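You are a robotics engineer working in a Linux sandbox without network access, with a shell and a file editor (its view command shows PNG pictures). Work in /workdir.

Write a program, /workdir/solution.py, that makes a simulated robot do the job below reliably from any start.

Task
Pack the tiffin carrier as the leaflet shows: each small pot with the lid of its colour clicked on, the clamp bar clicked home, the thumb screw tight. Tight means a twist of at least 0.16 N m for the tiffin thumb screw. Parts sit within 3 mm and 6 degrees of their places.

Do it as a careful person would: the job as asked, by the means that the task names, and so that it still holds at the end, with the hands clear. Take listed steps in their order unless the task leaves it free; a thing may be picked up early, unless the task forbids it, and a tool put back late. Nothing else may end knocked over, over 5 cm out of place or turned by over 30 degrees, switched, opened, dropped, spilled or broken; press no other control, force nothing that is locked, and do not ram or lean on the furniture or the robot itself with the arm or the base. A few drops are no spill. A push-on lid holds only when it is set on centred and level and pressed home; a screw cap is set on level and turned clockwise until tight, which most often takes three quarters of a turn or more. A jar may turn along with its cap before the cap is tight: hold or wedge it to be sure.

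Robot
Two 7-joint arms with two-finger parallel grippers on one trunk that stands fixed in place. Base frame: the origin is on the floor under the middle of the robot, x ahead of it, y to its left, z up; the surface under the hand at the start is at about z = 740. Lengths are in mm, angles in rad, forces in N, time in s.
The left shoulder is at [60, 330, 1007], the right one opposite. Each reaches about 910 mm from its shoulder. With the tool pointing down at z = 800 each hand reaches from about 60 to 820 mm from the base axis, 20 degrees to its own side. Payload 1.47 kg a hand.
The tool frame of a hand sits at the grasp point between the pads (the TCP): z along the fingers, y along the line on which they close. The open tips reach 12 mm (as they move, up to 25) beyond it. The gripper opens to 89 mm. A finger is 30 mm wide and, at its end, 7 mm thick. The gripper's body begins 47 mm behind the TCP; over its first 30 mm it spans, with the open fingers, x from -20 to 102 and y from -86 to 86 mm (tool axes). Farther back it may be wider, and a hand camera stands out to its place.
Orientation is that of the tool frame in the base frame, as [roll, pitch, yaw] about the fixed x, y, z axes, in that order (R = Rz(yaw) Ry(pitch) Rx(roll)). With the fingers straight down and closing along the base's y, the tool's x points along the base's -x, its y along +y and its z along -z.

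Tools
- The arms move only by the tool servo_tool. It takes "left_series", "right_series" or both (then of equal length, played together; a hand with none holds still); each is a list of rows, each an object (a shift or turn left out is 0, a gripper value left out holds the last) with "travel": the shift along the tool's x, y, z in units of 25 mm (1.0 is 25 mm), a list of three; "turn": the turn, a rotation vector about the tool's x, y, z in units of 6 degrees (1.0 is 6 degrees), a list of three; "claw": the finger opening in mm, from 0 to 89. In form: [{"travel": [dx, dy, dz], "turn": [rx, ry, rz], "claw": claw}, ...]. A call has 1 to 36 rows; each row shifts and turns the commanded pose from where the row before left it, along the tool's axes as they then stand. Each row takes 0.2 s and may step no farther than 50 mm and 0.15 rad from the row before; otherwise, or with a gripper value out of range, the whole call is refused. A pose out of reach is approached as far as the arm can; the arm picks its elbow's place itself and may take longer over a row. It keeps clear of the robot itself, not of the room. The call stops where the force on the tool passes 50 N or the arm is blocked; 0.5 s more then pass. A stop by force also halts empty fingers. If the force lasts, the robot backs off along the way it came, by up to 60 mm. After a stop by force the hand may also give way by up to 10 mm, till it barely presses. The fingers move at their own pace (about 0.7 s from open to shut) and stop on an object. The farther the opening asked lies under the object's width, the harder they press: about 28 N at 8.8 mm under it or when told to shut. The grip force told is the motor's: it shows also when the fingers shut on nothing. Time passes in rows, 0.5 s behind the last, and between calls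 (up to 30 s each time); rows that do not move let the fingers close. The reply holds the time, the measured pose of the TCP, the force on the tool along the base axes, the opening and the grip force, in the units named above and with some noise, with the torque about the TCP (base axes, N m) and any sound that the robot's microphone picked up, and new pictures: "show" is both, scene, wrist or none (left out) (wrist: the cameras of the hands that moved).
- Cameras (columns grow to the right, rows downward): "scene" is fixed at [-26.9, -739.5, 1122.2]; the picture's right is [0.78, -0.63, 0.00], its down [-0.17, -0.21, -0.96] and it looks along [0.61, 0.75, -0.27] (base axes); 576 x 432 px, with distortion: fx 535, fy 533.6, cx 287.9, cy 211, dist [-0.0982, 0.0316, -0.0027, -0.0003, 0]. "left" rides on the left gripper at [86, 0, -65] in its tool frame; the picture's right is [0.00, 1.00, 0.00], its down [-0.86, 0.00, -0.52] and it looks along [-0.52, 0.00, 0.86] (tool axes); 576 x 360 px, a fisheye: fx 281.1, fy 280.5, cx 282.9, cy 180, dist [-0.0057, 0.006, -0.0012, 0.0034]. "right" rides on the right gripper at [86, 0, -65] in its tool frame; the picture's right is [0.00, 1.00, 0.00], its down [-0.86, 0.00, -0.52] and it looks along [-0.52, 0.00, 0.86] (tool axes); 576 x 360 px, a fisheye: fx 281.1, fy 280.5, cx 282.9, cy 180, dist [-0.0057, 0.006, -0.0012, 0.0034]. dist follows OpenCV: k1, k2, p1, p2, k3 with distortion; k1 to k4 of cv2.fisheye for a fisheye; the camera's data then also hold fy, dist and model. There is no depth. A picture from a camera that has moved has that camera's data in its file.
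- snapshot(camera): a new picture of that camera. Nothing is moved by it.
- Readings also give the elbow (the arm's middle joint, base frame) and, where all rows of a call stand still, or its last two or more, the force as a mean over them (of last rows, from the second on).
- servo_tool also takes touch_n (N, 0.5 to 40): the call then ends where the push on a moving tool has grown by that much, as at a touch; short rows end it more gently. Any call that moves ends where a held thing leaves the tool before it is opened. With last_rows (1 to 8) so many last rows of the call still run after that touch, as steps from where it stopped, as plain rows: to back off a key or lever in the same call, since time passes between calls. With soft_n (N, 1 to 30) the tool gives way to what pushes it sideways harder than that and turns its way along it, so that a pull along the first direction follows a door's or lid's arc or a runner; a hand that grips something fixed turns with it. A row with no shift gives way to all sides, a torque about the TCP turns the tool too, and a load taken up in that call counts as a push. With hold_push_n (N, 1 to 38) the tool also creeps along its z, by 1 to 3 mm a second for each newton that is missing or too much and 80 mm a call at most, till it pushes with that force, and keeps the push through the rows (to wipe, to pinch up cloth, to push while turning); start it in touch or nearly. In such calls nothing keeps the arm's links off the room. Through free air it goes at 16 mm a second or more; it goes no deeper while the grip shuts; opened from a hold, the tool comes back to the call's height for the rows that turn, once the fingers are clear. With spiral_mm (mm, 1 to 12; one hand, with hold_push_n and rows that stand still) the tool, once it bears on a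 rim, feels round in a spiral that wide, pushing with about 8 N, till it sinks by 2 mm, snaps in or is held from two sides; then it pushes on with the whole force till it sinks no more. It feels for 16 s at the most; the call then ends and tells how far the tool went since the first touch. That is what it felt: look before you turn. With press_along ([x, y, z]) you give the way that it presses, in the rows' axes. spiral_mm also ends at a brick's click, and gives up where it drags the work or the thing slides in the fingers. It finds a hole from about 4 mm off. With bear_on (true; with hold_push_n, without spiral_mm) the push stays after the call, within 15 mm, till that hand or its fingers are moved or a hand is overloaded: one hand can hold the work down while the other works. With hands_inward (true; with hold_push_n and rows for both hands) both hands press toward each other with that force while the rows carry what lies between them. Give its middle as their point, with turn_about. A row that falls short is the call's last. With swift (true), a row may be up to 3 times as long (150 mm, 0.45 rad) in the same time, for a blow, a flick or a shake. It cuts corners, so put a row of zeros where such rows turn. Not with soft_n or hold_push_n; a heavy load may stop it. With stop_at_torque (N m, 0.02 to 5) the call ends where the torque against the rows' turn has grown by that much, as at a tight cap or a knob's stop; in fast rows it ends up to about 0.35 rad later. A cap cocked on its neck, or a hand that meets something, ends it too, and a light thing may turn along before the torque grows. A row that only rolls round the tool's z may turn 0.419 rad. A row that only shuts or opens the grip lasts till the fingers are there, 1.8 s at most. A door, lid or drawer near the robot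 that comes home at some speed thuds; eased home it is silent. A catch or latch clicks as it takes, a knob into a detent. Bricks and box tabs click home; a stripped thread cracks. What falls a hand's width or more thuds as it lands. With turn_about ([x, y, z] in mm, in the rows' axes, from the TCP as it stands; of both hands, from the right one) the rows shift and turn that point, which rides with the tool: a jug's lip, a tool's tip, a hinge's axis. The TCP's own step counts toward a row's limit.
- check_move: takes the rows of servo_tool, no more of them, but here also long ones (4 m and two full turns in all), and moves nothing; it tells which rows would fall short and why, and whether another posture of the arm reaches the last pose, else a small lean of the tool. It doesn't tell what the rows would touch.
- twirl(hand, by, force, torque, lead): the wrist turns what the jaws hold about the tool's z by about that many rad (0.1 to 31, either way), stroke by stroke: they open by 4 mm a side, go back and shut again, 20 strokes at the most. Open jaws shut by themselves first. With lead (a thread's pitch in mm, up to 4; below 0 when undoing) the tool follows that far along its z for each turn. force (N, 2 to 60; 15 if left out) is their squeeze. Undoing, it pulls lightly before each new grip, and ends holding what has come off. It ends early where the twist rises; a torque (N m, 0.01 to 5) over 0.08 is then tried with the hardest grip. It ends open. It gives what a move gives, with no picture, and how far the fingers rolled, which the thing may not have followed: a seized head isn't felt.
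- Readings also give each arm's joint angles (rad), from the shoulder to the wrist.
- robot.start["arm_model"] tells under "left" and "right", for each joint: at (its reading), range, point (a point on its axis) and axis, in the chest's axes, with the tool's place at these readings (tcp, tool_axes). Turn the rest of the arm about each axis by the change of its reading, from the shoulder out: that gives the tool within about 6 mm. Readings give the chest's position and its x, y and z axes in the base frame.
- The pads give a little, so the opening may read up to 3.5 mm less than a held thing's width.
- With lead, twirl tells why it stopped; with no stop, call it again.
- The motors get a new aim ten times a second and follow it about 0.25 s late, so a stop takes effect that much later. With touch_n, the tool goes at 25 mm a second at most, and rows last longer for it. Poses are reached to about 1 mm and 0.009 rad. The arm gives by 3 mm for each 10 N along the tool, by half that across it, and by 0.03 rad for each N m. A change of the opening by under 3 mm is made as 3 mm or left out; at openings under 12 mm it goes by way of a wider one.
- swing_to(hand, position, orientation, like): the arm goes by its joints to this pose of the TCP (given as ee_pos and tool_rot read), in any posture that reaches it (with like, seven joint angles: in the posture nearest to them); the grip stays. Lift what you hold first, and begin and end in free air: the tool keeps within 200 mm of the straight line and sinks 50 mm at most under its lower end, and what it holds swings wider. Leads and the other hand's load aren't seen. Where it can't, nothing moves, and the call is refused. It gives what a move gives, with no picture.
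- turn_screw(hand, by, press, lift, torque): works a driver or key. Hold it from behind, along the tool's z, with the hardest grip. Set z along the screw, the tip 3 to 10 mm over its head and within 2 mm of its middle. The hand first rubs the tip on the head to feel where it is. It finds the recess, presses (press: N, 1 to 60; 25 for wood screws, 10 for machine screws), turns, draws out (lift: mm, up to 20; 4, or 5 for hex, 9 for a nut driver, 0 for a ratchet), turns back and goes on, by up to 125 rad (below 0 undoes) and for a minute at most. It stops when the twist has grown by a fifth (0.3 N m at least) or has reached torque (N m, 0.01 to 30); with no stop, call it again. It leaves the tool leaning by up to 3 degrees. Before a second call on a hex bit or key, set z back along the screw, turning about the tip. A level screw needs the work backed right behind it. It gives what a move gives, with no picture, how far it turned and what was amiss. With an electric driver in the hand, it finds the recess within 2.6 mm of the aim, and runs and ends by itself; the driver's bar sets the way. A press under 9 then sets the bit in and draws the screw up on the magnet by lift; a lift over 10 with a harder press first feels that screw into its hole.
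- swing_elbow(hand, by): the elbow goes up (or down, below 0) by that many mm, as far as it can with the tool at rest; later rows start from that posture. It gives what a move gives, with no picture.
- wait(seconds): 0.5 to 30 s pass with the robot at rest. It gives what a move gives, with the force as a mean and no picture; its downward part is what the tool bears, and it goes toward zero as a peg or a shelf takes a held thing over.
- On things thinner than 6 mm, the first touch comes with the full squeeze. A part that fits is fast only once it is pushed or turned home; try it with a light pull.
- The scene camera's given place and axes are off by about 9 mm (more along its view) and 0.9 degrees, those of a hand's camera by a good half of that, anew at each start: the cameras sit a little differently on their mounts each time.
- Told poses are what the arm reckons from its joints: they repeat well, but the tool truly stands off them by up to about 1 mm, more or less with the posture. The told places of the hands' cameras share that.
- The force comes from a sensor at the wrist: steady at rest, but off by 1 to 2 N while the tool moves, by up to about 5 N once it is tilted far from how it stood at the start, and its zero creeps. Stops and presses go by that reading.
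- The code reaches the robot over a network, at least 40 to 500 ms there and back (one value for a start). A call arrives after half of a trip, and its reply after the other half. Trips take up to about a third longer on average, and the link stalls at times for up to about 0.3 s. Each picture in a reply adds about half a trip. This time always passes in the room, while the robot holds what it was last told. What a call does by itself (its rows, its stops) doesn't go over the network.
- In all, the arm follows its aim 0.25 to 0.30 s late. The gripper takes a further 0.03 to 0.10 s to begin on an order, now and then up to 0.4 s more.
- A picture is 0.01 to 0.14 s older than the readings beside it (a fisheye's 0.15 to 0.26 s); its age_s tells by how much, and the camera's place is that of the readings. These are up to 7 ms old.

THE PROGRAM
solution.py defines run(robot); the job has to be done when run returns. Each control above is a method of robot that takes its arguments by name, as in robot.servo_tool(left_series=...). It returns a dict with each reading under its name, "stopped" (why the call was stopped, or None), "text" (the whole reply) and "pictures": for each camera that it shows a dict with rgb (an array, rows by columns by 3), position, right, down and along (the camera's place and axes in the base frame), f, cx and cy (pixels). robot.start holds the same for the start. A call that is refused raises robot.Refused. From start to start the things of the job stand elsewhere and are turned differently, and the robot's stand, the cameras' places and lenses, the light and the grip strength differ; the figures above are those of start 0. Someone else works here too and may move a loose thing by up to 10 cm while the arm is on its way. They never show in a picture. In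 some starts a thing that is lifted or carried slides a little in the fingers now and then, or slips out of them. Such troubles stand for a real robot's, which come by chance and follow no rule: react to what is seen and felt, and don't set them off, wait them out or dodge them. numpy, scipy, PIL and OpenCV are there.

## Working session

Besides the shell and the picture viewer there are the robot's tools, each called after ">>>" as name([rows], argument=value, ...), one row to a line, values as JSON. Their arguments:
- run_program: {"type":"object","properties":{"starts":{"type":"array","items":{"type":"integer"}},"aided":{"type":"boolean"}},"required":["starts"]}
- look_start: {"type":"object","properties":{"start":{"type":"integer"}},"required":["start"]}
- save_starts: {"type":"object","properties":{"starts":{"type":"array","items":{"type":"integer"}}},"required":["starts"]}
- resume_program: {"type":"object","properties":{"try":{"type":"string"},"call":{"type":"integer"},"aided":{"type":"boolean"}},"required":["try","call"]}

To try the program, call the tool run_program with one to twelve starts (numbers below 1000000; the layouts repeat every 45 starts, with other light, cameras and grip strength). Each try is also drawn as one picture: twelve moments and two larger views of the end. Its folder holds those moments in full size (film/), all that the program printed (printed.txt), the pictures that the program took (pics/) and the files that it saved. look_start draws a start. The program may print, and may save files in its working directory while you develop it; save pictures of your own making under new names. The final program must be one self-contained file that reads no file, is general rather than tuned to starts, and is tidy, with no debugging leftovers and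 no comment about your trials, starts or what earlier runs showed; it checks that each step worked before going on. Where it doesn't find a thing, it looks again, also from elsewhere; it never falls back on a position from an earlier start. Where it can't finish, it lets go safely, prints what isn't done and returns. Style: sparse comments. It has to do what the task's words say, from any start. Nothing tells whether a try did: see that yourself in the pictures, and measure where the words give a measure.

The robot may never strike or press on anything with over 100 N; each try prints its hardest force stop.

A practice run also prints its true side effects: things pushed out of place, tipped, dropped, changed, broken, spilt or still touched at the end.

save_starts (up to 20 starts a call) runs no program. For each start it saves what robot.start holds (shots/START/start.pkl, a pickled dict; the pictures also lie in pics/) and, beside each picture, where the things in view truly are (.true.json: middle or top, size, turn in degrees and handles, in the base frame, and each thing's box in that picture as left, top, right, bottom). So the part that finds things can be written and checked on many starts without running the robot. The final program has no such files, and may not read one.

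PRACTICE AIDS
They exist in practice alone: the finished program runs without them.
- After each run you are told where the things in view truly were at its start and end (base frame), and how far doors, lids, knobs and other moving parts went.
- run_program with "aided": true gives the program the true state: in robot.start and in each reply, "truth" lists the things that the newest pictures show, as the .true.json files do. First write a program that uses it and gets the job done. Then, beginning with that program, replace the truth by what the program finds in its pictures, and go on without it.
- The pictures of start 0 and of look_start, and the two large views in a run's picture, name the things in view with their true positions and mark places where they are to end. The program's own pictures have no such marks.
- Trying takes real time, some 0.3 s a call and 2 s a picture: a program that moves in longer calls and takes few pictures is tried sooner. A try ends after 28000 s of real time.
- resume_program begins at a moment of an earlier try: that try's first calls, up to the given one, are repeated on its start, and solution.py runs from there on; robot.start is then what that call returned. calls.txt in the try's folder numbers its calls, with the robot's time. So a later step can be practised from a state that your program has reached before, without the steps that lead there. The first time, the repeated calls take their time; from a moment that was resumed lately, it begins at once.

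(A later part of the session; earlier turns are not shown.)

```bash
cd /workdir; cat src/m_job.py
```

```text
# ---------------------------------------------------------------- the job

Step = namedtuple('Step', 'words work args vital', defaults=((), True))
SEAT, SIDES = (-7, 0.7), (0, np.pi)
NUDGES = 1.3 * np.array([(0, 0, 0), (0, 0, 0), (1, 0, 0), (-1, 0, 0), (0, 1, 0), (0, -1, 0),
                         (1, 1, 0), (-1, -1, 0), (1, -1, 0), (-1, 1, 0), (2, 0, 0), (-2, 0, 0)])


class Hold:
    """A thing's pose in the hand. A round thing's y axis is taken along the line on which the fingers close."""

    def __init__(self, arm, thing):
        self.arm, self.thing, self.width = arm, thing, arm.width
        self.take(thing.p, thing.R)
        grip = self.p - self.R[:, 2] * self.p[2] / self.R[2, 2]
        if isinstance(thing, Tin):
            self.p = self.p - grip + [0, np.sign(grip[1]) * TIN_WALL, 0]
        elif not isinstance(thing, Screw):
            self.p[1] -= grip[1]

    def take(self, p, R):
        if self.thing.round:
            x = unit(np.cross(self.arm.R[:, 1], R[:, 2]))
            R = np.c_[x, np.cross(R[:, 2], x), R[:, 2]]
        self.p, self.R = self.arm.R.T @ (p - self.arm.p), self.arm.R.T @ R

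    @property
    def pose(self):
        return self.arm.p + self.arm.R @ self.p, self.arm.R @ self.R

    @property
    def gripped(self):
        return self.arm.width > self.width - 1.5

    def hand(self, p, R):
        """The hand's pose that puts the thing at this pose."""
        return p - R @ self.R.T @ self.p, R @ self.R.T

    def let_go(self):
        self.thing.p, self.thing.R = self.last_pose = self.pose

    def regrips(self):
        """The hand's poses for taking the thing the same way again: where it was let go, and where it is now."""
        p, R = self.last_pose
        return self.hand(p, R), self.hand(self.thing.p, spin(bearing((R if self.thing.round else self.thing.R)[:, 0])))

    def height_over(self, level, R):
        """How high the hand has to be for the thing and the fingers to clear a level."""
        points = np.vstack([self.p + self.thing.hull() @ self.R.T, hand_points(round(self.width))])
        return max(level - (points @ R[2]).min(), CRUISE - 5)

    def measure(self, view):
        """Finds the thing in the hand: about as it was gripped, or else wherever it has slid to."""
        thing, (p, R) = self.thing, self.pose
        pivot = (self.arm.p + self.arm.R[:, 2] * 17 - p) @ R[:, 2]
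        fit = max((Fit([view], thing.shape, p, R, thing.slid, reaches, view.R, pivot)
                   for reaches in ((8, 4, 2.5, 2), (22, 12, 6, 3, 2))), key=lambda fit: fit.score)
        if not self.gripped or fit.score < 0.3:
            raise Trouble(f'the {thing.name} is not seen in the hand')
        kept = Fit([view], thing.shape, p, R, thing.gripped, (5, 2.5, 2), view.R)
        # One picture tells little about a shift along the line of sight.
        shift, tilt = fit.p - p, norm(fit.R[:, 2] - R[:, 2]) * thing.radius
        close = norm(np.cross(shift, unit(p - view.eye))) < 1.6 and norm(shift) < 6 and tilt < 1.5
        if norm(kept.p - p) < 1.6 and (close or kept.score > 0.8 * fit.score):
            fit = kept
        self.take(fit.p, fit.R)

    def mask(self, view):
        p, R = self.pose
        return view.without(p + self.thing.hull() @ R.T)


class Job:
    def __init__(self, robot):
        state = dict(robot.start)
        self.arms = self.left, self.right = Arm(robot, 'left', state), Arm(robot, 'right', state)
        self.scene, self.refused = Scene(), robot.Refused
        self.arm = self.hold = self.last = None

    def park(self):
        if self.arm:
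            self.arm.retire()
        self.arm = None

    def use(self, arm):
        if self.arm is not arm:
            self.park()
        self.arm = arm
        return arm

    def serves(self, arm):
        return arm.spare(at(self.scene.frame.p, 950)) > 20

    def arm_for(self, p):
        """The arm on that side of the carrier, unless only the other one reaches both this place and the carrier."""
        arms = self.arms if p[1] > self.scene.frame.p[1] + 60 else self.arms[::-1]
        return max(arms, key=lambda arm: (min(arm.spare(p), 15), self.serves(arm)))

    def view_from(self, arm, p, yaw):
        self.use(arm)
        if p[2] >= CRUISE or norm((arm.p - p)[:2]) > 20:
            arm.travel(at(p, max(p[2], CRUISE)), down(yaw), claw=89)
        if p[2] < CRUISE:
            arm.move(arm.within(p), down(yaw))
        return self.scene.unpacked(arm.look()) if self.scene.packed else arm.look()

    # finding things

    def survey(self):
        scene, views = self.scene, []
        for arm in self.arms:
            arm.retire()
        for dx in (0, 80, -80):
            for arm, stations in ((self.left, [(450, 200, 270), (540, 280, 180), (450, 300, 90)]),
                                  (self.right, [(450, -100, 90), (520, -180, 180), (430, -180, 270)])):
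                views += [self.view_from(arm, np.array([x + dx, y, 1060.0]), rad(yaw)) for x, y, yaw in stations]
            if scene.find_frame(views):
                break
        else:
            raise Trouble('the frame is not found')
        over_frame = [(0, 0, CRUISE, 270), (0, 0, CRUISE, 90)]
        for arm, stations in ((self.right, [(-110, -390, CRUISE, 270), (-70, -390, CRUISE, 180)]
                               + [(-60, -250, 880, yaw) for yaw in (90, 180, 270)] + over_frame),
                              (self.left, [(-50, 290, 900, yaw) for yaw in (90, 180, 270)] + over_frame)):
            views += [self.view_from(arm, at(scene.frame.p, z) + [dx, dy, 0], rad(yaw)) for dx, dy, z, yaw in stations]
            calibrate(arm, views, [scene.frame], True)
        scene.measure_board(views)
        missing = scene.search(scene.loose, views, scene.board.p, (260, 580))
        flat = [thing for thing in scene.loose if thing not in missing and thing.p[2] == BOARD and scene.inside(thing.p) > 5]
        for arm in (self.right, self.left):
            calibrate(arm, views, [scene.frame] + flat, False)
        scene.measure_frame(views[-2:])
        for thing in missing:
            self.hunt(thing)

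    def hunt(self, thing):
        """Looks for a thing around where it was last, then all over the table."""
        scene, views, last = self.scene, [], thing.p
        if last is not None:
            arm = self.arm_for(last)
            for yaw in (180, 180 + 70 * arm.sign, 180 - 70 * arm.sign):
                spot = at(last, CRUISE + 20) + 10 * heading(rad(yaw))
                views.append(self.view_from(arm, spot, bearing(spot - arm.shoulder) + rad(yaw)))
                if not scene.search([thing], views, last, 170):
                    return
        for dy in (-420, -250, -80, 110, 260, 390):
            arm = self.left if dy > 0 else self.right
            for dx, yaw in ((-90, 180), (40, 180), (-60, 90 * -arm.sign)):
                views.append(self.view_from(arm, at(scene.board.p, CRUISE + 10) + [dx + 50, dy, 0], rad(yaw)))
            if not scene.search([thing], views, scene.board.p + [0, dy, 0], 330, 0.45):
                return
        raise Trouble(f'the {thing.name} is not found')

    # taking and setting down

    def choose_grasp(self, arm, thing, failed):
        """The best grasp, and how much room the hand has there."""
        blocks = self.scene.blocks([thing])

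        def room(grasp):
            return self.scene.clearance(grasp.p + hand_points(grasp.opening) @ grasp.R.T, blocks)

        def merit(grasp):
            roll = abs(arm.roll(grasp.p, grasp.R))
            if roll > 2.45:
                return -np.inf
            free = room(grasp)
            tried = sum(angle_between(other.R, grasp.R) < 0.35 and other.width == grasp.width for other in failed)
            return (min(free, 12) + 5 * min(free - 5, 0) + 2 * min(arm.spare(grasp.p), 0) + 12 * grasp.direct
                    - grasp.cost - 1.5 * roll - 1.5 * angle_between(arm.R, grasp.R) - 15 * tried)

        best = max(thing.grasps(), key=merit)
        return best, room(best)

    def approach(self, arm, thing, views, failed, sure):
        """Comes down over a thing in stages, looking at each; gives the grasp, or None if it must begin anew."""
        scene = self.scene
        grasp, _ = self.choose_grasp(arm, thing, failed)
        arm.travel(at(grasp.p, CRUISE), down(yaw_of(grasp.R)), claw=grasp.opening)
        for stage, height in enumerate((95, 38, None)):
            view = scene.unpacked(arm.look())
            if stage == 0:
                scene.review(view, thing)
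            if facing([view], thing.p, thing.radius):
                if scene.still_there(thing, view, stage == 0):
                    views.append(view)
                    scene.refine(thing, views)
                elif not sure:
                    views.clear()
                    if scene.search([thing], [view], thing.p, 130, 0.45, 3):
                        self.hunt(thing)
                    return None
            last, (grasp, room) = grasp, self.choose_grasp(arm, thing, failed)
            if norm(grasp.p - last.p) > 20 or angle_between(grasp.R, last.R) > 0.4 or not height and grasp.width != last.width:
                return None
            if height:
                guard = {'touch_n': 8} if room < 3 else {}
                if arm.go(arm.within(grasp.p + UP * height), grasp.R, claw=grasp.opening, **guard)['stopped']:
                    failed.append(grasp)
                    return None
        return grasp

    def close_on(self, thing, grasp):
        """Down to a grasp, and grips; tells whether the thing is in the hand."""
        arm = self.arm
        if not (arm.feel(grasp.p + UP * 24, grasp.R, 5, 8) or arm.feel(grasp.p, grasp.R, 3, 5)):
            arm.settle(grasp.p, grasp.R)
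        if norm(arm.p - grasp.p) < 2.5:
            arm.grip(thing.squeeze)
            if abs(arm.width - grasp.width) < 2.5:
                self.hold = Hold(arm, thing)
                return True
            arm.grip(grasp.opening)
        return False

    def take(self, thing):
        """Grips a thing and lifts it; tells whether it can go to its place as it is held."""
        views, failed, sure = [], [], False
        for _ in range(10):
            if thing.p is None:
                self.hunt(thing)
            arm, before = self.use(self.arm_for(thing.p)), thing.p
            grasp = self.approach(arm, thing, views, failed, sure)
            sure = not grasp and norm(thing.p - before) < 5
            if grasp:
                if self.close_on(thing, grasp):
                    arm.move(arm.p + UP * 25, step=8)
                    return grasp.direct and self.serves(arm)
                views.clear()
                failed.append(grasp)
        raise Trouble(f'the {thing.name} could not be gripped')

    def fetch(self, thing):
        for _ in range(4):
            if self.take(thing):
                return self.hold
            self.set_aside()
        raise Trouble(f'the {thing.name} could not be gripped the right way')

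    def carry(self, p, R):
        """Over everything, to above where the thing has this pose."""
        hold, arm = self.hold, self.arm
        hand, axes = hold.hand(p, R)
        if max(axes[2, 2], arm.R[2, 2]) > -0.8 and angle_between(axes, arm.R) > 0.3:
            arm.rise(1060)
            arm.move(arm.within(at((arm.p + hand) / 2, 1060)), down(yaw_of(axes)), step=30)
            arm.move(arm.within(at(hand, 1060)), axes, step=30)
        else:
            arm.rise(hold.height_over(OVERHEAD, arm.R))
        arm.move(arm.within(at(hand, hold.height_over(OVERHEAD, axes))), axes, step=30)

    def lower(self, p, R, legs, force, slack):
        """Down onto a place in legs (height, step), of which the last may end in a touch; tells if it got there."""
        arm = self.arm
        hand, axes = self.hold.hand(p, R)
        for height, step in legs[:-1]:
            if arm.feel(hand + UP * height, axes, step, force + step / 2) and arm.p[2] > hand[2] + height + 1:
                return False
        for extra in (0, 2):
            arm.feel(hand + UP * legs[-1][0], axes, legs[-1][1], force + extra)
            if arm.p[2] < hand[2] + slack:
                return arm.p[2] > hand[2] - 4.5
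        return False

    def release(self, opening):
        self.last, self.hold = self.hold, None
        self.last.let_go()
        self.arm.grip(opening)

    def set_aside(self):
        """Sets what the hand holds on a free spot of the board, so that it can be taken afresh."""
        hold, arm, scene = self.hold, self.arm, self.scene
        thing, here = hold.thing, hold.pose[0]
        blocks = scene.blocks([thing])
        taker = max((arm, *self.arms), key=self.serves)
        spots = (scene.board.p + ground(np.zeros(3), BOARD_HALF - 45)[::8, ::8] @ scene.board.R.T).reshape(-1, 3)
        room = (norm(spots[:, None, :2] - blocks[:, :2], axis=2) - blocks[:, 3]).min(1) - thing.radius
        apart = norm(spots - scene.frame.p, axis=1) - thing.radius
        reach = [min(arm.spare(at(spot, CRUISE)), taker.spare(at(spot, CRUISE)), 0) for spot in spots]
        merit = np.minimum(room, 45) + np.minimum(apart, 150) / 2 - norm(spots - here, axis=1) / 30 + reach

        def ease(offer):
            p, R = offer
            hand, axes = hold.hand(p, R)
            room = scene.clearance(hand + hand_points(round(hold.width) + 12) @ axes.T, blocks)
            roll, next_roll = (abs(each.roll(hand, axes)) for each in (arm, self.arm_for(p)))
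            return min(room, 10) - 30 * max(roll - 2.3, 0) - 3 * abs(next_roll - np.pi / 2) - 20 * axes[2, 2]

        p, R = max(((spot + UP * thing.rest, R) for spot in spots[np.argsort(-merit)[:5]] for R in thing.rests()), key=ease)
        self.carry(p, R)
        arm.move(*hold.hand(p + UP * 70, R))
        self.lower(p, R, [(10, 3), SEAT], 3, 6)
        self.release(hold.width + 12)
        thing.p, thing.R = at(thing.p, p[2]), R
        arm.move(arm.p + UP * 45, step=10)

    def put(self, place, legs, force=2.0, slack=2.5):
        """Brings what the hand holds to its place in the carrier, looking at both before it goes down."""
        hold, arm = self.hold, self.arm
        for tried, nudge in enumerate(NUDGES):
            self.carry(*place())
            view = arm.look()
            hold.measure(view)
            if self.scene.follow_carrier([hold.mask(view)]):
                (p, R), arm.snapped = place(), False
                if self.lower(p + R @ nudge, R, legs, force, slack + tried / 8):
                    return
        raise Trouble(f'the {hold.thing.name} does not go into its place')

    def regrip(self, thing):
        arm = self.arm
        for hand, axes in self.last.regrips() if self.last and self.last.thing is thing else ():
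            arm.travel(at(hand, CRUISE), axes, claw=thing.opening)
            if self.close_on(thing, Grasp(hand, axes, thing.opening, thing.width)):
                return arm.move(arm.p + UP * 25, step=4)
        raise Trouble(f'the {thing.name} could not be gripped again')

    def pack(self, thing, put, check):
        """Puts a thing in and checks it; one that sits badly is gripped again as before and put in anew."""
        if not self.scene.carries(thing):
            self.fetch(thing)
            put(self.hold, self.arm)
        if not check():
            self.regrip(thing)
            put(self.hold, self.arm)
            if not check():
                raise Trouble(f'the {thing.name} does not sit in its place')
        self.scene.pack(thing)

    def look_in(self, yaw=np.pi, height=995):
        """A view into the top of the carrier, which is measured again."""
        arm = self.arm
        arm.rise(height, 12)
        arm.move(arm.within(at(self.scene.frame.p + 40 * heading(yaw), height)), down(yaw), claw=70)
        return arm.look()

    def find_inside(self, thing, shape, z, height=995):
        """Measures a thing that lies level at this height in the carrier, from other sides too if need be."""
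        for yaw in rad([180, 130, 230]):
            view = self.look_in(yaw, height)
            self.scene.follow_carrier([view])
            fit = max((Fit([view], shape, at(thing.p, z), spin(bearing(thing.R[:, 0])), thing.free, reaches)
                       for reaches in ((6, 3, 2), (16, 8, 4, 2))), key=lambda fit: fit.score)
            if fit.score > 0.4:
                return thing.take(fit)
        self.scene.lose(thing)
        raise Trouble(f'the {thing.name} is not seen in the carrier')

    def touch(self, p, R):
        """Sets the shut finger tips on a point from above; gives the height at which they met it."""
        arm = self.arm
        arm.rise(p[2] + tip_depth(0) + 10, 8)
        arm.grip(0)
        arm.move(p + UP * (tip_depth(0) + 9), R, step=25)
        arm.feel(p + UP * (tip_depth(0) - 6), R, 1, 2)
        return arm.p[2] - tip_depth(0)

    def click(self, p, R):
        """Presses on a point harder and harder till a snap is heard, unless what lies there is too high."""
        arm = self.arm
        if self.touch(p, R) < p[2] + 4.5:
            arm.press(38)
        arm.move(arm.p + UP * 15, step=5)
        return arm.snapped

    # the leaflet's steps

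    def nested(self, thing, level, free):
        """Whether a tin or the lid lies level and all the way down in the one below."""
        scene = self.scene
        views = [self.look_in(np.pi + rad(angle) * self.arm.sign, CRUISE) for angle in (-60, 0)]
        flat = thing.fit(views, at(thing.p, level), align(thing.R[:, 2], UP) @ thing.R, reaches=(6, 3, 2))
        fit = thing.fit(views, flat.p, flat.R, free, (3, 2, 2) if flat.score > 0.4 else (16, 8, 4, 2))
        if fit.score < 0.35:
            scene.lose(thing)
            raise Trouble(f'the {thing.name} is not seen in the frame')
        seated = fit.p[2] + TIN_RADIUS * norm(fit.R[:2, 2]) < level + 2.6
        thing.take(flat if seated else fit)
        scene.measure_frame(views)
        return seated

    def stack(self, tin):
        scene, frame = self.scene, self.scene.frame
        level = BOARD + BASE_HEIGHT if scene.top is frame else scene.top.p[2] + TIN_PITCH

        def put(hold, arm):
            def effort(R):
                hand, axes = hold.hand(at(frame.p, OVERHEAD), frame.R @ R)
                return max(abs(arm.roll(hand, axes)), 2.2) * 1000 - arm.spare(hand)

            half_turn = min((np.eye(3), spin(np.pi)), key=effort)
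            legs = [(964 - level, 3), (952 - level, 1), (9, 3), SEAT]
            self.put(lambda: (at((frame.p + scene.top.p) / 2, level), frame.R @ half_turn), legs, 3, 1)
            self.release(tin.opening)

        self.pack(tin, put, lambda: self.nested(tin, level, 'xyzabc'))

    def outward(self, angle):
        """From the divided tin's middle to a compartment; angle 0 is the one nearest to the robot."""
        way = self.scene.tins[-1].R[:, 1]
        return spin(angle) @ (-np.sign(way[0]) * way)

    def compartment(self, angle, radius=COMPARTMENT):
        return self.scene.tins[-1].p + UP * TIN_FLOOR + radius * self.outward(angle)

    def in_compartment(self, thing, shape, angle):
        self.find_inside(thing, shape, self.compartment(angle)[2])
        placed = norm(thing.p - self.compartment(angle)) < thing.leeway
        thing.leeway = min(thing.leeway + 0.4, 3)
        return placed

    def set_pot(self, pot, angle):
        pot.offset = -6 * np.cos(angle)

        def put(hold, arm):
            self.put(lambda: (self.compartment(angle), spin(bearing(self.outward(0)))), [(47, 3), (4, 2), SEAT])
            self.release(pot.opening)

        self.pack(pot, put, lambda: self.in_compartment(pot, pot_rim, angle))

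    def close_pot(self, cap, pot, angle):
        cap.offset, seat = -5 * np.cos(angle), pot.p[2] + CAP_SEAT

        def put(hold, arm):
            self.put(lambda: (at(pot.p, seat), spin(bearing(self.outward(0)))), [(31, 3), (11, 2), SEAT])
            self.release(cap.opening)

        def check():
            self.find_inside(cap, cap_top, seat)
            return norm((cap.p - pot.p)[:2]) < 5 and self.click(cap.p + UP * cap.height, down(bearing(self.outward(0))))

        self.pack(cap, put, check)

    def draw(self, thing, shift):
        """Draws a thing along the divided tin's floor with the finger tips on its top."""
        self.touch(thing.p + UP * thing.height, down(bearing(self.outward(0))))
        self.arm.move(self.arm.p + shift + 0.8 * unit(shift), step=0.6, hold_push_n=2)
        self.arm.move(self.arm.p + UP * 15, step=5)

    def centre_pots(self):
        for cap, angle in zip(self.scene.caps, SIDES):
            for leeway in (1.1, 1.3, 1.6, 2.0, 2.4):
                self.find_inside(cap, cap_top, self.compartment(angle)[2] + CAP_SEAT)
                off = at(self.compartment(angle) - cap.p, 0)
                if norm(off) < leeway:
                    break
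                self.draw(cap, off)
            else:
                raise Trouble(f'the pot with the {cap.name} does not stay in its place')

    def set_laddoo(self, laddoo, angle):
        """The fingers only fit in at one place between the pots' lids and the wall, and stay clear of the dividers."""
        def put(hold, arm):
            if abs(hold.p[0]) > 2:
                self.set_aside()
                hold, arm = self.fetch(laddoo), self.arm
            yaws = bearing(self.outward(angle)) + np.array([0, np.pi])
            R = spin(min(yaws, key=lambda yaw: abs(arm.roll(self.compartment(angle), down(yaw)))))

            def place():
                beyond = (R @ hold.R.T @ hold.p) @ self.outward(angle)
                return self.compartment(angle, np.clip(COMPARTMENT - beyond + 0.4, 33.2, 35) + beyond), R

            self.put(place, [(50, 3), (8, 2), (1.5, 0.7)], 2, 5)
            self.release(laddoo.opening)

        def check():
            """One that lies beyond the fingers' reach is rolled back."""
            for _ in range(5):
                placed = self.in_compartment(laddoo, laddoo_shape, angle)
                off = self.compartment(angle) - laddoo.p
                if not 4.2 < norm(off) < 16:
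                    break
                self.draw(laddoo, 1.6 * off)
            return placed

        self.pack(laddoo, put, check)

    def set_lid(self, lid):
        frame, tin = self.scene.frame, self.scene.tins[-1]
        level = tin.p[2] + TIN_PITCH

        def put(hold, arm):
            self.put(lambda: (at((frame.p + 2 * tin.p) / 3, level), spin(np.pi)), [(46, 3), (33, 1), (9, 3), SEAT], 2, 2.8)
            arm.press(6)
            self.release(lid.opening)

        self.pack(lid, put, lambda: self.nested(lid, level, 'xyzab'))

    def clamp(self, bar):
        frame = self.scene.frame

        def put(hold, arm):
            half_turn = min((np.eye(3), spin(np.pi)), key=lambda R: abs(arm.roll(*hold.hand(frame.p, frame.R @ R))))
            self.put(lambda: (frame.p + UP * (BAR_SEAT + 1), frame.R @ half_turn), [(14, 3), (5, 1), SEAT], 3)
            self.release(bar.opening)

        def check():
            self.find_inside(bar, bar_shape, BOARD + BAR_SEAT, 1035)
            yaws = bearing(bar.R[:, 0]) + np.array([0, np.pi])
            R = down(min(yaws, key=lambda yaw: abs(self.arm.roll(bar.p, down(yaw)))))
            return norm((bar.p - frame.p)[:2]) < 5 and self.click(bar.p + UP * bar.height, R)

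        self.pack(bar, put, check)

    def screw_in_bar(self, screw, z):
        arm, bar = self.arm, self.scene.bar
        for yaw in rad([180, 150, 210]):
            arm.travel(at(bar.p, 1050), down(bearing(bar.p - arm.shoulder) + yaw), claw=50)
            view = arm.look()
            self.scene.follow_carrier([view])
            fit = Fit([view], screw_head, at(bar.p, z))
            if fit.score > 0.4 and norm((fit.p - bar.p)[:2]) < 4:
                screw.take(fit)
                return True
        return False

    def start_screw(self, screw):
        """Drops the screw into the bar's hole with a level hand."""
        bar = self.scene.bar

        def put(hold, arm):
            yaw = bearing(bar.p - arm.shoulder) - rad(60) * arm.sign + np.pi
            self.put(lambda: (bar.p + UP * SCREW_LOOSE, spin(yaw)), [(16, 3), SEAT], 3, 5)
            self.release(45)
            arm.move(arm.p + UP * 50, step=15)
            arm.retire()

        def check():
            if not self.screw_in_bar(screw, bar.p[2] + SCREW_LOOSE):
                self.scene.lose(screw)
                raise Trouble(f'the {screw.name} is not seen in the bar')
            return True

        self.pack(screw, put, check)

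    def tighten(self, screw):
        arm, lowest = self.arm, self.scene.bar.p[2] + SCREW_TIGHT
        if not self.screw_in_bar(screw, screw.p[2]):
            raise Trouble(f'the {screw.name} is not seen in the bar')
        arm.settle(screw.p + UP * 36, arm.R)
        arm.feel(screw.p + UP * 18, arm.R, 3, 4)
        for calls in range(1, 5):
            stopped = arm.call('twirl', hand=arm.side, by=18, force=15, torque=0.12, lead=1.25)['stopped']
            if stopped:
                break
            arm.move(at(screw.p, max(screw.p[2] - 3.5 * calls, lowest) + 18), down(yaw_of(arm.R)))
        tight = 'twist' in (stopped or '') and arm.twist(0.22)
        screw.p = at(screw.p, self.touch(at(screw.p, lowest + 11), down(yaw_of(arm.R))) - 7)
        arm.rise(1040, 10)
        if not tight or screw.p[2] > lowest + 3:
            raise Trouble(f'the {screw.name} is not tight')

    def steps(self):
        scene = self.scene
        return [Step('the frame found', self.survey),
                *(Step(f'the {tin.name} in the frame', self.stack, (tin,)) for tin in scene.tins),
                *(Step(f'the {pot.name} in its compartment', self.set_pot, (pot, side)) for pot, side in zip(scene.pots, SIDES)),
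                *(Step(f'the {cap.name} clicked on', self.close_pot, (cap, pot, side))
                  for cap, pot, side in zip(scene.caps, scene.pots, SIDES)),
                Step('the closed pots centred', self.centre_pots, vital=False),
                *(Step(f'the {laddoo.name} in its place', self.set_laddoo, (laddoo, side + np.pi / 2), vital=False)
                  for laddoo, side in zip(scene.laddoos, SIDES)),
                Step('the pots still in their places', self.centre_pots, vital=False),
                Step('the lid on', self.set_lid, (scene.lid,)),
                Step('the clamp bar clicked home', self.clamp, (scene.bar,)),
                Step('the thumb screw in the bar', self.start_screw, (scene.screw,)),
                Step('the thumb screw tight', self.tighten, (scene.screw,))]

    def free_hand(self):
        """Sets down what the hand still holds; what it has lost will be looked for below it."""
        hold, arm = self.hold, self.arm
        if hold and hold.gripped:
            self.set_aside()
        elif hold:
            self.last, self.hold = hold, None
            hold.let_go()
            hold.thing.p = at(hold.thing.p, BOARD)
        if arm:
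            arm.rise(CRUISE, 12)

    def attempt(self, work, args=()):
        for _ in range(6):
            try:
                self.free_hand()
                work(*args)
                return True
            except (Trouble, self.refused) as trouble:
                print('Trouble:', trouble)
        return False


def run(robot):
    job, undone = Job(robot), []
    for step in job.steps():
        if any(failed.vital for failed in undone) or not job.attempt(step.work, step.args):
            undone.append(step)
    job.attempt(job.park)
    if undone:
        print('Not done:', '; '.join(step.words for step in undone))
```

>>> resume_program(try="036_start16", call=388, aided=true)

```text
start 16: the program ran to its end; ended at 1019 s after 73 calls; force stops 0; side effects: none; picture: runs/037_start16/film.png
truly, at the start (base frame, mm): rice tin middle [516.0, 309.0, 774.0], turned -153.0 degrees; dal tin middle [461.0, 505.0, 774.0], turned -67.0 degrees; egg curry tin middle [294.0, 480.0, 774.0], turned 85.0 degrees; divided tin middle [320.0, 315.0, 774.0], turned -90.0 degrees; chutney pot middle [275.0, -64.0, 764.0], turned 14.0 degrees; laddoo middle [433.0, -186.0, 768.0], turned 145.0 degrees; pickle pot middle [398.0, -113.0, 764.0], turned 88.0 degrees; laddoo middle [239.0, 17.0, 768.0], turned 15.0 degrees; tiffin lid middle [514.0, -22.0, 765.0], turned 5.0 degrees; chutney pot lid middle [269.0, 194.0, 758.0], turned 122.0 degrees; pickle pot lid middle [411.0, 19.0, 758.0], turned 87.0 degrees; tiffin clamp bar middle [485.0, -205.0, 770.0], turned -90.0 degrees; tiffin thumb screw middle [368.0, -227.0, 767.0], turned 115.0 degrees; tiffin frame middle [450.0, 140.0, 856.0], turned -90.0 degrees; tiffin parts board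 middle [400.0, 140.0, 757.0], turned -90.0 degrees; tiffin leaflet middle [763.0, 124.0, 873.0], turned -87.0 degrees
truly, at the end (base frame, mm): rice tin middle [448.0, 140.0, 780.0], turned -91.0 degrees; dal tin middle [449.0, 139.0, 820.0], turned 89.0 degrees; egg curry tin middle [449.0, 139.0, 860.0], turned 88.0 degrees; divided tin middle [449.0, 139.0, 900.0], turned -91.0 degrees; chutney pot middle [481.0, 138.0, 895.0], turned -36.0 degrees; laddoo middle [448.0, 172.0, 899.0], turned -145.0 degrees; pickle pot middle [415.0, 140.0, 895.0], turned 87.0 degrees; laddoo middle [448.0, 106.0, 899.0], turned 45.0 degrees; tiffin lid middle [449.0, 138.0, 931.0], turned -26.0 degrees; chutney pot lid middle [481.0, 138.0, 904.0], turned 61.0 degrees; pickle pot lid middle [415.0, 140.0, 904.0], turned 176.0 degrees; tiffin clamp bar middle [449.0, 140.0, 957.0], turned -91.0 degrees; tiffin thumb screw middle [449.0, 140.0, 964.0], turned -84.0 degrees; tiffin frame middle [449.0, 140.0, 856.0], turned -91.0 degrees; tiffin parts board middle [400.0, 140.0, 757.0], turned -90.0 degrees
  !! set_aside
steps done 17 calls 461 shots 11 332s
```

```bash
cd /workdir; cat src/a_head.py src/b_dims.py src/c_arm.py src/g_things.py
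```

```text
"""Packs the tiffin carrier in the order of its leaflet. Lengths in mm, angles in rad, base frame."""
import copy
from collections import namedtuple
from functools import lru_cache

import cv2
import numpy as np
from scipy.spatial.transform import Rotation

rad, norm = np.radians, np.linalg.norm
UP = np.array([0.0, 0.0, 1.0])
DOWN = np.diag([-1.0, 1.0, -1.0])


class Trouble(Exception):
    """A step has gone wrong; it may be tried again."""


def turn(vector):
    return cv2.Rodrigues(np.asarray(vector, float))[0]


def rotvec(R):
    return Rotation.from_matrix(R).as_rotvec()


def spin(angle):
    return turn(UP * angle)


def heading(angle):
    return np.array([np.cos(angle), np.sin(angle), 0.0])


def bearing(v):
    return np.arctan2(v[1], v[0])


def wrap(angle, period=2 * np.pi):
    return (angle + period / 2) % period - period / 2


def unit(v):
    return v / norm(v)


def at(p, z):
    return np.array([p[0], p[1], z], float)


def down(yaw):
    """Fingers down, the camera looking towards this bearing."""
    return spin(yaw) @ DOWN


def yaw_of(R):
    return bearing(R[:, 1]) - np.pi / 2


def align(a, b):
    """The smallest turn that takes direction a to direction b."""
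    axis = np.cross(a, b)
    return turn(axis / max(norm(axis), 1e-9) * np.arctan2(norm(axis), a @ b))


def angle_between(R, other):
    return norm(rotvec(R.T @ other))


def tip_depth(opening):
    """How far the finger tips reach beyond the TCP."""
    return float(np.interp(opening, [0, 20, 34, 42, 60, 75, 89], [24.4, 25.1, 24.6, 23.8, 21.0, 17.3, 12.2]))


BOARD, TABLE, OVERHEAD, CRUISE = 752.0, 740.0, 971.0, 1010.0
TIN_RADIUS, TIN_WALL, TIN_HEIGHT, TIN_PITCH, TIN_FLOOR, LUG_TOP = 57.3, 56.2, 45.0, 40.0, 5.0, 38.3
BASE_HEIGHT, FRAME_HEIGHT = 6.3, 209.0
COMPARTMENT, CAP_SEAT, BAR_SEAT, SCREW_LOOSE, SCREW_TIGHT = 33.0, 16.0, 197.0, 34.5, 27.0
# In the frame's axes: the board's middle and half size. In the board's: the screw's holder and the bar's rests.
BOARD_MIDDLE, BOARD_HALF = np.array([0.0, -50.0, 0.0]), np.array([430.0, 165.0])
FIXTURES = [(385, -60, 22, 15), (305, 85, 12, 22), (385, 85, 12, 22)]


# ---------------------------------------------------------------- arms

UPRIGHT = [-0.2, -0.5, 0.0, 2.15, 0.0, 1.5, 0.0]


class Arm:
    def __init__(self, robot, side, state):
        self.robot, self.side, self.state = robot, side, state
        model = robot.start['arm_model'][side]
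        chest = np.array(robot.start['chest position'])
        self.rest, self.limits = np.array(model['at']), np.array(model['range'])
        self.points = np.array(model['point']) + chest
        self.axes = np.array([unit(np.array(a)) for a in model['axis']])
        self.tcp = np.array(model['tcp']) + chest
        self.tool = Rotation.from_matrix(np.array(model['tool_axes']).T).as_matrix()
        self.shoulder, self.sign = self.points[0], 1 if side == 'left' else -1
        self.mount, self.wood, self.snapped = np.zeros(7), WOOD, False
        self.aim = self.p, self.R

    def reading(self, name):
        return np.array(self.state[f'{self.side}_{name}'], float)

    p = property(lambda self: self.reading('ee_pos'))
    R = property(lambda self: Rotation.from_euler('xyz', self.reading('tool_rot')).as_matrix())
    q = property(lambda self: self.reading('joint angles'))
    width = property(lambda self: float(self.reading('width')))
    force = property(lambda self: self.reading('ft_force'))

    def call(self, control, **args):
        reply = getattr(self.robot, control)(**args)
        self.state.update(reply)
        self.snapped |= 'snap' in reply['text']
        if control != 'servo_tool':
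            self.aim = self.p, self.R
        return reply

    def roll(self, p, R):
        """The wrist's roll away from the middle of its range."""
        return wrap(yaw_of(R) - bearing(p - self.shoulder) - np.pi)

    def spare(self, p):
        """How much farther out the hand could reach at this place."""
        return np.interp(p[2], [770, 900, 960, 1030, 1100], [718, 702, 686, 658, 620]) - norm((p - self.shoulder)[:2])

    def within(self, p):
        return p + min(0, self.spare(p)) * heading(bearing(p - self.shoulder))

    def chain(self, q):
        R, t, points, axes = np.eye(3), np.zeros(3), [], []
        for point, axis, change in zip(self.points, self.axes, q - self.rest):
            points.append(R @ point + t)
            axes.append(R @ axis)
            step = turn(axis * change)
            R, t = R @ step, t + R @ (point - step @ point)
        return R @ self.tcp + t, R @ self.tool, np.array(points), np.array(axes)

    def solve(self, p, R, q):
        """Joint angles near q for this pose, the last joint unbounded; None if out of reach."""
        q = q.copy()
        for _ in range(40):
            here, axes_here, points, axes = self.chain(q)
            error = np.r_[(p - here) / 300, rotvec(R @ axes_here.T)]
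            if norm(error) < 1e-3:
                return q
            J = np.c_[np.cross(axes, here - points) / 300, axes].T
            step = J.T @ np.linalg.solve(J @ J.T + 2e-3 * np.eye(6), error)
            q += step * min(1, 0.4 / np.abs(step).max())
            q[:6] = np.clip(q[:6], self.limits[:6, 0], self.limits[:6, 1])
        return None

    def path(self, p, R, step=45.0, laps=0):
        """Poses along a straight line, the turn split into a lean and a roll about the tool's z."""
        p0, R0 = self.aim
        lean = rotvec(align(R0[:, 2], R[:, 2]))
        roll = rotvec((turn(lean) @ R0).T @ R)[2] + 2 * np.pi * laps
        n = int(max(1, np.ceil(norm(p - p0) / step), np.ceil(np.hypot(norm(lean), roll) / 0.14)))
        return [(p0 + (p - p0) * s, turn(lean * s) @ R0 @ spin(roll * s)) for s in np.arange(1, n + 1) / n]

    def follow(self, poses, q):
        for p, R in poses[len(poses) % 3 or 3:][::3] + poses[-1:]:
            q = self.solve(p, R, q)
            if q is None:
                break
        return q

    def play(self, poses, claw=None, **options):
        """Rows count from the commanded pose, which the reading strays from a little: the aim keeps track of it."""
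        for first in range(0, len(poses), 36):
            (p0, R0), rows = self.aim, []
            for p, R in poses[first:first + 36]:
                rows.append({'travel': (R0.T @ (p - p0) / 25).tolist(), 'turn': (rotvec(R0.T @ R) / rad(6)).tolist()})
                p0, R0 = p, R
            if claw is not None:
                rows[0]['claw'] = float(claw)
            reply = self.rows(rows, **options)
            self.aim = self.p, self.R
            if reply['stopped']:
                break
            if norm(self.p - p) < 1.6 and angle_between(R, self.R) < 0.015:
                self.aim = p + 0.3 * (self.p - p), R @ turn(0.3 * rotvec(R.T @ self.R))
        return reply

    def rows(self, rows, **options):
        return self.call('servo_tool', **{self.side + '_series': rows}, **options)

    def go(self, p, R=None, step=45.0, claw=None, **options):
        """Straight to a pose, rolling the way that keeps the last joint within its range."""
        p, R = np.array(p, float), self.R if R is None else R
        laps = 0
        if angle_between(self.R, R) > 0.1 or norm((p - self.p)[:2]) > 30:
            q = self.follow(self.path(p, R), self.q)
            if q is not None and abs(q[6]) > np.pi:
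                _, tool, _, axes = self.chain(q)
                laps = -int(np.sign(q[6] * (axes[6] @ tool[:, 2])))
        return self.play(self.path(p, R, step, laps), claw, **options)

    def move(self, p, R=None, **options):
        """A move through free air."""
        stopped = self.go(p, R, **options)['stopped']
        if stopped:
            raise Trouble(stopped)

    def rise(self, z, step=30.0):
        if self.p[2] < z - 2:
            if self.spare(at(self.p, z)) < 0 and self.p[2] < 840:
                self.move(at(self.p, 860), step=step)
            self.move(self.within(at(self.p, z)), step=step)

    def retire(self):
        """Out of the other arm's way, with the elbow straight up."""
        self.rise(1075)
        try:
            self.call('swing_to', hand=self.side, position=[310, 390 * self.sign, 1090], orientation=[np.pi, 0, 0], like=UPRIGHT)
        except self.robot.Refused:
            self.move([320, 340 * self.sign, 1090], down(np.pi))

    def travel(self, p, R, **options):
        """Over the carrier to a pose at least as high. An elbow that has strayed towards the wall is set right first."""
        if self.sign * (self.reading('elbow') - self.shoulder)[1] > 150 or abs(self.q[0]) > 2.4:
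            self.retire()
        self.rise(CRUISE)
        self.move(self.within(p), R, **options)

    def settle(self, p, R):
        for _ in range(3):
            if norm(self.p - p) < 0.8 and angle_between(self.R, R) < 0.006:
                break
            self.move(p, R)

    def feel(self, p, R, step, force):
        """Moves till it touches something; tells whether it did."""
        stopped = self.go(p, R, step=step, touch_n=force)['stopped']
        if stopped and 'as was asked' not in stopped:
            raise Trouble(stopped)
        return bool(stopped)

    def grip(self, opening):
        return self.rows([{'claw': float(np.clip(opening, 0, 89))}])

    def press(self, force):
        """From a light touch, pushes down till something snaps or the force is reached, and comes back.

        The arm gives way askew under an upright load, so the rows lead along that way and nothing is dragged.
        """
        tcp, _, points, axes = self.chain(self.q)
        J = np.cross(axes, tcp - UP * tip_depth(self.width) - points)
        way = J.T @ J[:, 2]
        travel, rest, steps = self.R.T @ way / way[2] * 2 / 25, self.force[2] - 2, 0
        while steps < 18 and not self.snapped and self.force[2] - rest < force:
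            self.rows([{'travel': (-travel).tolist()}, {}])
            steps += 1
        self.rows([{'travel': travel.tolist()}] * steps + [{}])
        self.aim = self.p, self.R

    def twist(self, torque):
        """Grips and rolls clockwise in small steps till this twist is felt, then lets go; tells whether it was."""
        opening, rest = self.width, self.reading('torque')[2]
        self.grip(0)
        for _ in range(45):
            self.rows([{'turn': [0, 0, 0.15]}, {}, {}])
            felt = self.reading('torque')[2] - rest
            if felt >= torque:
                break
        self.grip(opening)
        self.aim = self.p, self.R
        return felt >= torque

    def look(self):
        return View(self.rows([{}], show='wrist')['pictures'][self.side], self)


# ---------------------------------------------------------------- things

YAWS = rad(np.arange(0, 360, 10))
Grasp = namedtuple('Grasp', 'p R opening width direct cost', defaults=(True, 0.0))


class Thing:
    """A loose part. Its origin is the middle of its underside; depth is how far the finger tips go below its top."""
    free, loose, gripped, slid = 'xy', 'xyzab', 'xy', 'xyzb'
    offset, rest, round = 0.0, 0.0, True

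    def __init__(self, name, colour=None):
        self.name, self.colour = name, colour
        self.p, self.R, self.leeway = None, np.eye(3), 2.0

    def take(self, fit):
        self.p, self.R = fit.p, fit.R

    def blocks(self):
        """Upright cylinders (x, y, top, radius) that hold it."""
        return [(*self.p[:2], self.p[2] + self.height + self.radius * norm(self.R[:2, 2]), self.radius)]

    def hull(self):
        return np.vstack([arc(self.radius + 2, z, 'step', spacing=self.radius / 4)[0] for z in (-1, self.height + 1)])

    def rests(self):
        """The ways it can be set down."""
        return [spin(yaw) for yaw in YAWS[::3]]

    def cue(self, views, points):
        return colour_map(views, points, self.colour, self.radius - 2, (2, self.height - 2))

    def share(self, views, colour, points):
        return average(views, [view.painted(colour) for view in views], points.reshape(1, -1, 3))[0]

    def likeness(self, views, fit):
        inside = fit.p + arc(0.75 * self.radius, self.height / 2, 'step')[0] @ fit.R.T
        return min(1.0, 3 * self.share(views, self.colour, inside))

    def fit(self, views, p, R=None, free=None, reaches=(8, 4, 2.5, 2)):
        return Fit(views, self.shape, p, R, free or self.free, reaches)

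    def guesses(self, views, p, inside):
        """Fits for each way it may rest there: on the board, on the table, or tipped over the board's edge."""
        fits = [self.fit(views, at(p, BOARD))] if inside > -12 else []
        if inside < 20 - self.radius:
            fits.append(self.fit(views, at(p, TABLE)))
        if -self.radius - 10 < inside < 5:
            fits.append(self.fit(views, at(p, BOARD - 4), free=self.loose).doubted())
        return fits

    def grasp(self, point, R, offset, depth, direct=True, cost=0.0, width=None):
        width = width or self.width
        return Grasp(point - R @ [offset, 0, tip_depth(width) - depth], R, max(width + 12, 20), width, direct, cost)

    def grasps(self):
        top, tilt = self.p + self.R[:, 2] * self.height, align(UP, self.R[:, 2])
        for yaw in YAWS:
            yield self.grasp(top, tilt @ down(yaw), self.offset, self.depth)
            for lean in rad([-30, -15, 15, 30]):
                yield self.grasp(top, tilt @ down(yaw) @ turn([0, lean, 0]), -7 * np.sign(lean), self.depth - 2, False, 8 * abs(lean))


class Pot(Thing):
    radius, height, shape = 17.0, 24.0, staticmethod(pot_shape)
    width, squeeze, opening, depth = 34.0, 29.0, 39.0, 9.5


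class Cap(Thing):
    radius, height, shape = 20.0, 11.6, staticmethod(cap_shape)
    width, squeeze, opening, depth = 39.5, 33.0, 44.0, 9.0


class Laddoo(Thing):
    radius, height, shape, loose, slid = 17.0, 32.0, staticmethod(laddoo_shape), 'xyz', 'xyz'
    width, squeeze, opening, depth = 32.3, 30.6, 36.0, 19.5

    def cue(self, views, points):
        return colour_map(views, points, self.colour, 14, (15,))


class Lid(Thing):
    radius, height, shape, slid = 59.0, 26.0, staticmethod(lid_shape), 'xzb'
    width, squeeze, opening, depth = 24.0, 0.0, 35.0, 13.5

    def blocks(self):
        return [(*self.p[:2], self.p[2] + 12 + 59 * norm(self.R[:2, 2]), 59), (*self.p[:2], self.p[2] + 26, 12)]

    def cue(self, views, points):
        return edge_maps(views, points, [arc(58.6, 7.2, 'step')])[0]

    def likeness(self, views, fit):
        rings = np.array([fit.p + arc(r, z, 'step', spacing=r / 3)[0][:16] @ fit.R.T for r, z in ((6, 25), (45, 9))])
        knob, plate = average(views, [view.colour[..., 0] for view in views], rings)
        return float(np.clip(2.5 * (1 - knob / (plate + 1)), 0, 1))


class Frame(Thing):
    radius, height, free, shape = 60.0, FRAME_HEIGHT, 'xyc', staticmethod(frame_shape())

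    def cue(self, views, points):
        return edge_maps(views, points, [arc(58, BASE_HEIGHT, 'step')])[0]


class Tin(Thing):
    radius, height, free, shape, gripped, slid = 59.0, TIN_HEIGHT, 'xyc', staticmethod(tin_shape), 'zabc', 'zabc'
    width, squeeze, opening, depth, round = 5.7, 0.0, 16.0, 16.0, False

    def blocks(self):
        return super().blocks() + [(*(self.p + self.R @ [end * 63, 0, 41]), 14) for end in (-1, 1)]

    def hull(self):
        return np.vstack([super().hull(), [(x, y, z) for x in (-73, 73) for y in (-13, 13) for z in (25, 40)]])

    def cue(self, views, points):
        return np.maximum(*(weight * edge_maps(views, points + UP * z, tin_rim(None))[0] for weight, z in ((1, 0), (0.8, 6))))

    def fit(self, views, p, R=None, free=None, reaches=(8, 4, 2.5, 2)):
        if R is not None:
            return super().fit(views, p, R, free, reaches)
        rim = Fit(views, tin_rim, p, None, free or 'xy', reaches)
        turns = np.array([(rim.R @ spin(yaw)).T for yaw in rad(np.arange(0, 180, 0.75))])
        lugs = np.array([(end * x, y, LUG_TOP) for end in (-1, 1) for x in range(63, 71) for y in (-10.8, 10.8)])
        best = ridges(views, rim.p + lugs @ turns, 4 * turns[:, 1:2]).argmax()
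        return super().fit(views, rim.p, turns[best].T, (free or 'xy') + 'c', (2.5, 2))

    def likeness(self, views, fit):
        inside = fit.p + ground(UP * 36, 24) @ fit.R.T
        red, yellow = (self.share(views, colour, inside) for colour in ('red', 'yellow'))
        if self.colour:
            return float(np.clip(3 * yellow if self.colour == 'yellow' else 3 * red - yellow, 0, 1))
        ways = np.array([fit.R @ heading(rad(angle)) for angle in (45, 135, 225, 315)])
        walls = fit.p + fit.R[:, 2] * 17 + ways[:, None] * np.arange(6, 45)[:, None]
        divided = np.clip(np.median(ridges(views, walls, 3.5 * np.roll(ways, 1, 0)[:, None])) / 0.06 - 0.3, 0, 1)
        return float(np.clip(1 - 3 * max(red, yellow), 0, 1) * (divided if 'divided' in self.name else 1 - divided))

    def grasps(self):
        """By the wall, about midway between the lugs."""
        for side in (-90, 90):
            for off in (0, -15, 15, -45, 45):
                angle = rad(side + off)
                rim = self.p + self.R @ at(TIN_WALL * heading(angle), TIN_HEIGHT)
                for way in (-1, 1):
                    R = self.R @ down(angle + way * np.pi / 2)
                    yield self.grasp(rim, R, 0, self.depth, abs(off) < 20, abs(off) / 5)


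class Bar(Thing):
    radius, height, free, shape, gripped, slid = 69.0, 16.0, 'xyc', staticmethod(bar_shape), 'xyc', 'xyzbc'
    width, squeeze, opening, depth, round = 21.9, 0.0, 34.0, 13.0, False
    yaws = rad(np.arange(0, 180, 7.5))

    def blocks(self):
        return [(*(self.p + self.R @ [x, 0, 16]), 15) for x in np.linspace(-58, 58, 7)]

    def hull(self):
        return np.array([(x, y, z) for x in (-70, 0, 70) for y in (-14, 14) for z in (0, 16)], float)

    def cue(self, views, points):
        return edge_maps(views, points + UP * 6, bar_shape(UP * 300), self.yaws).max(0)

    def likeness(self, views, fit):
        return 1.0

    def guesses(self, views, p, inside):
        maps = edge_maps(views, ground(p + UP * 6, 80), bar_shape(UP * 300), self.yaws)
        R = spin(self.yaws[maps[:, 40, 40].argmax()])
        fits = [self.fit(views, at(p, z), R, reaches=(5, 3, 2)) for z in (BOARD + 10, BOARD, TABLE)]
        best = max(fits, key=lambda fit: fit.score)
        return fits + [self.fit(views, best.p, best.R, 'xyzabc', (4, 2.5, 2)).doubted()]

    def grasps(self):
        for yaw in (0, np.pi):
            for lean in rad([0, -20, 20]):
                R = self.R @ down(yaw) @ turn([0, lean, 0])
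                yield self.grasp(self.p + self.R[:, 2] * 16, R, 0, self.depth - 15 * abs(lean), not lean, 8 * abs(lean))


class Screw(Thing):
    """Its origin is the middle of its head, and its z points away from the shank."""
    radius, height, free, shape, slid = 16.0, 15.0, 'xyc', staticmethod(screw_shape), 'xyz'
    width, squeeze, rest = 29.7, 0.0, 14.8

    def blocks(self):
        return [(*(self.p - self.R[:, 2] * s + UP * r), r) for s, r in ((0, 16), (18, 6), (27, 6))]

    def hull(self):
        return np.vstack([arc(r, z, 'step')[0] for r, z in ((17, 8), (17, -8), (6, -32))])

    def rests(self):
        return [R @ turn([0, pitch, 0]) for R in super().rests() for pitch in (-np.pi / 2, np.pi / 2)]

    def cue(self, views, points):
        return colour_map(views, points, self.colour, 11, (8, 18))

    def likeness(self, views, fit):
        return min(1.0, 1.5 * self.share(views, self.colour, fit.p - fit.R[:, 2] * np.arange(0, 29, 2)[:, None]))

    def guesses(self, views, p, inside):
        """Lying level, leaning on its tip, on its head or in its holder."""
        layers, fits = [view.painted(self.colour) for view in views], []
        for floor in [z for z, may in ((BOARD, inside > -12), (TABLE, inside < 10)) if may]:
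            for height, slope in ((14.8, 0), (16.4, 0.445)):
                head = at(p, floor + height)
                ways = np.array([unit(heading(angle) + UP * slope) for angle in rad(np.arange(0, 360, 6))])
                shank = average(views, layers, head - ways[:, None] * np.arange(12, 30, 1.5)[:, None])
                fits += [self.fit(views, head, align(UP, ways[best])) for best in peaks(shank, ways, 0.7, 2, 0.05)]
            fits.append(self.fit(views, at(p, floor + 7), DOWN, 'xy'))
        fits.append(self.fit(views, at(p, BOARD + 29), None, 'xy').doubted())
        if inside > 30:
            return fits
        best = max(fits, key=lambda fit: fit.score * self.likeness(views, fit))
        loose = self.fit(views, best.p, best.R, 'xyzabc', (6, 3, 2)).doubted()
        return fits + [loose] if norm(loose.p - best.p) < 8 else fits

    def grasps(self):
        """By the head with the camera on the head's side, so that a level hand sets it upright; else by the shank."""
        axis = self.R[:, 2]
        if axis[2] > 0.9:
            yield from (self.grasp(self.p, down(yaw), 0, 5) for yaw in YAWS)
        elif axis[2] < -0.9:
            yield from (self.grasp(self.p - 24 * axis, down(yaw) @ turn([0, rad(-35), 0]), -2, 4, False, 0, 8) for yaw in YAWS)
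        else:
            for way in (-1, 1):
                for lean in rad([0, -25, -12, 15, 30]):
                    R = down(bearing(way * axis)) @ turn([0, lean, 0])
                    direct = way < 0 and rad(60) < np.arccos(axis[2]) + lean < rad(97)
                    yield self.grasp(self.p, R, 7 * way, 6, direct, 8 * abs(lean))
                yield self.grasp(self.p - 22 * axis, down(bearing(way * axis)), -9 * way, 5, False, 3, 8)
```

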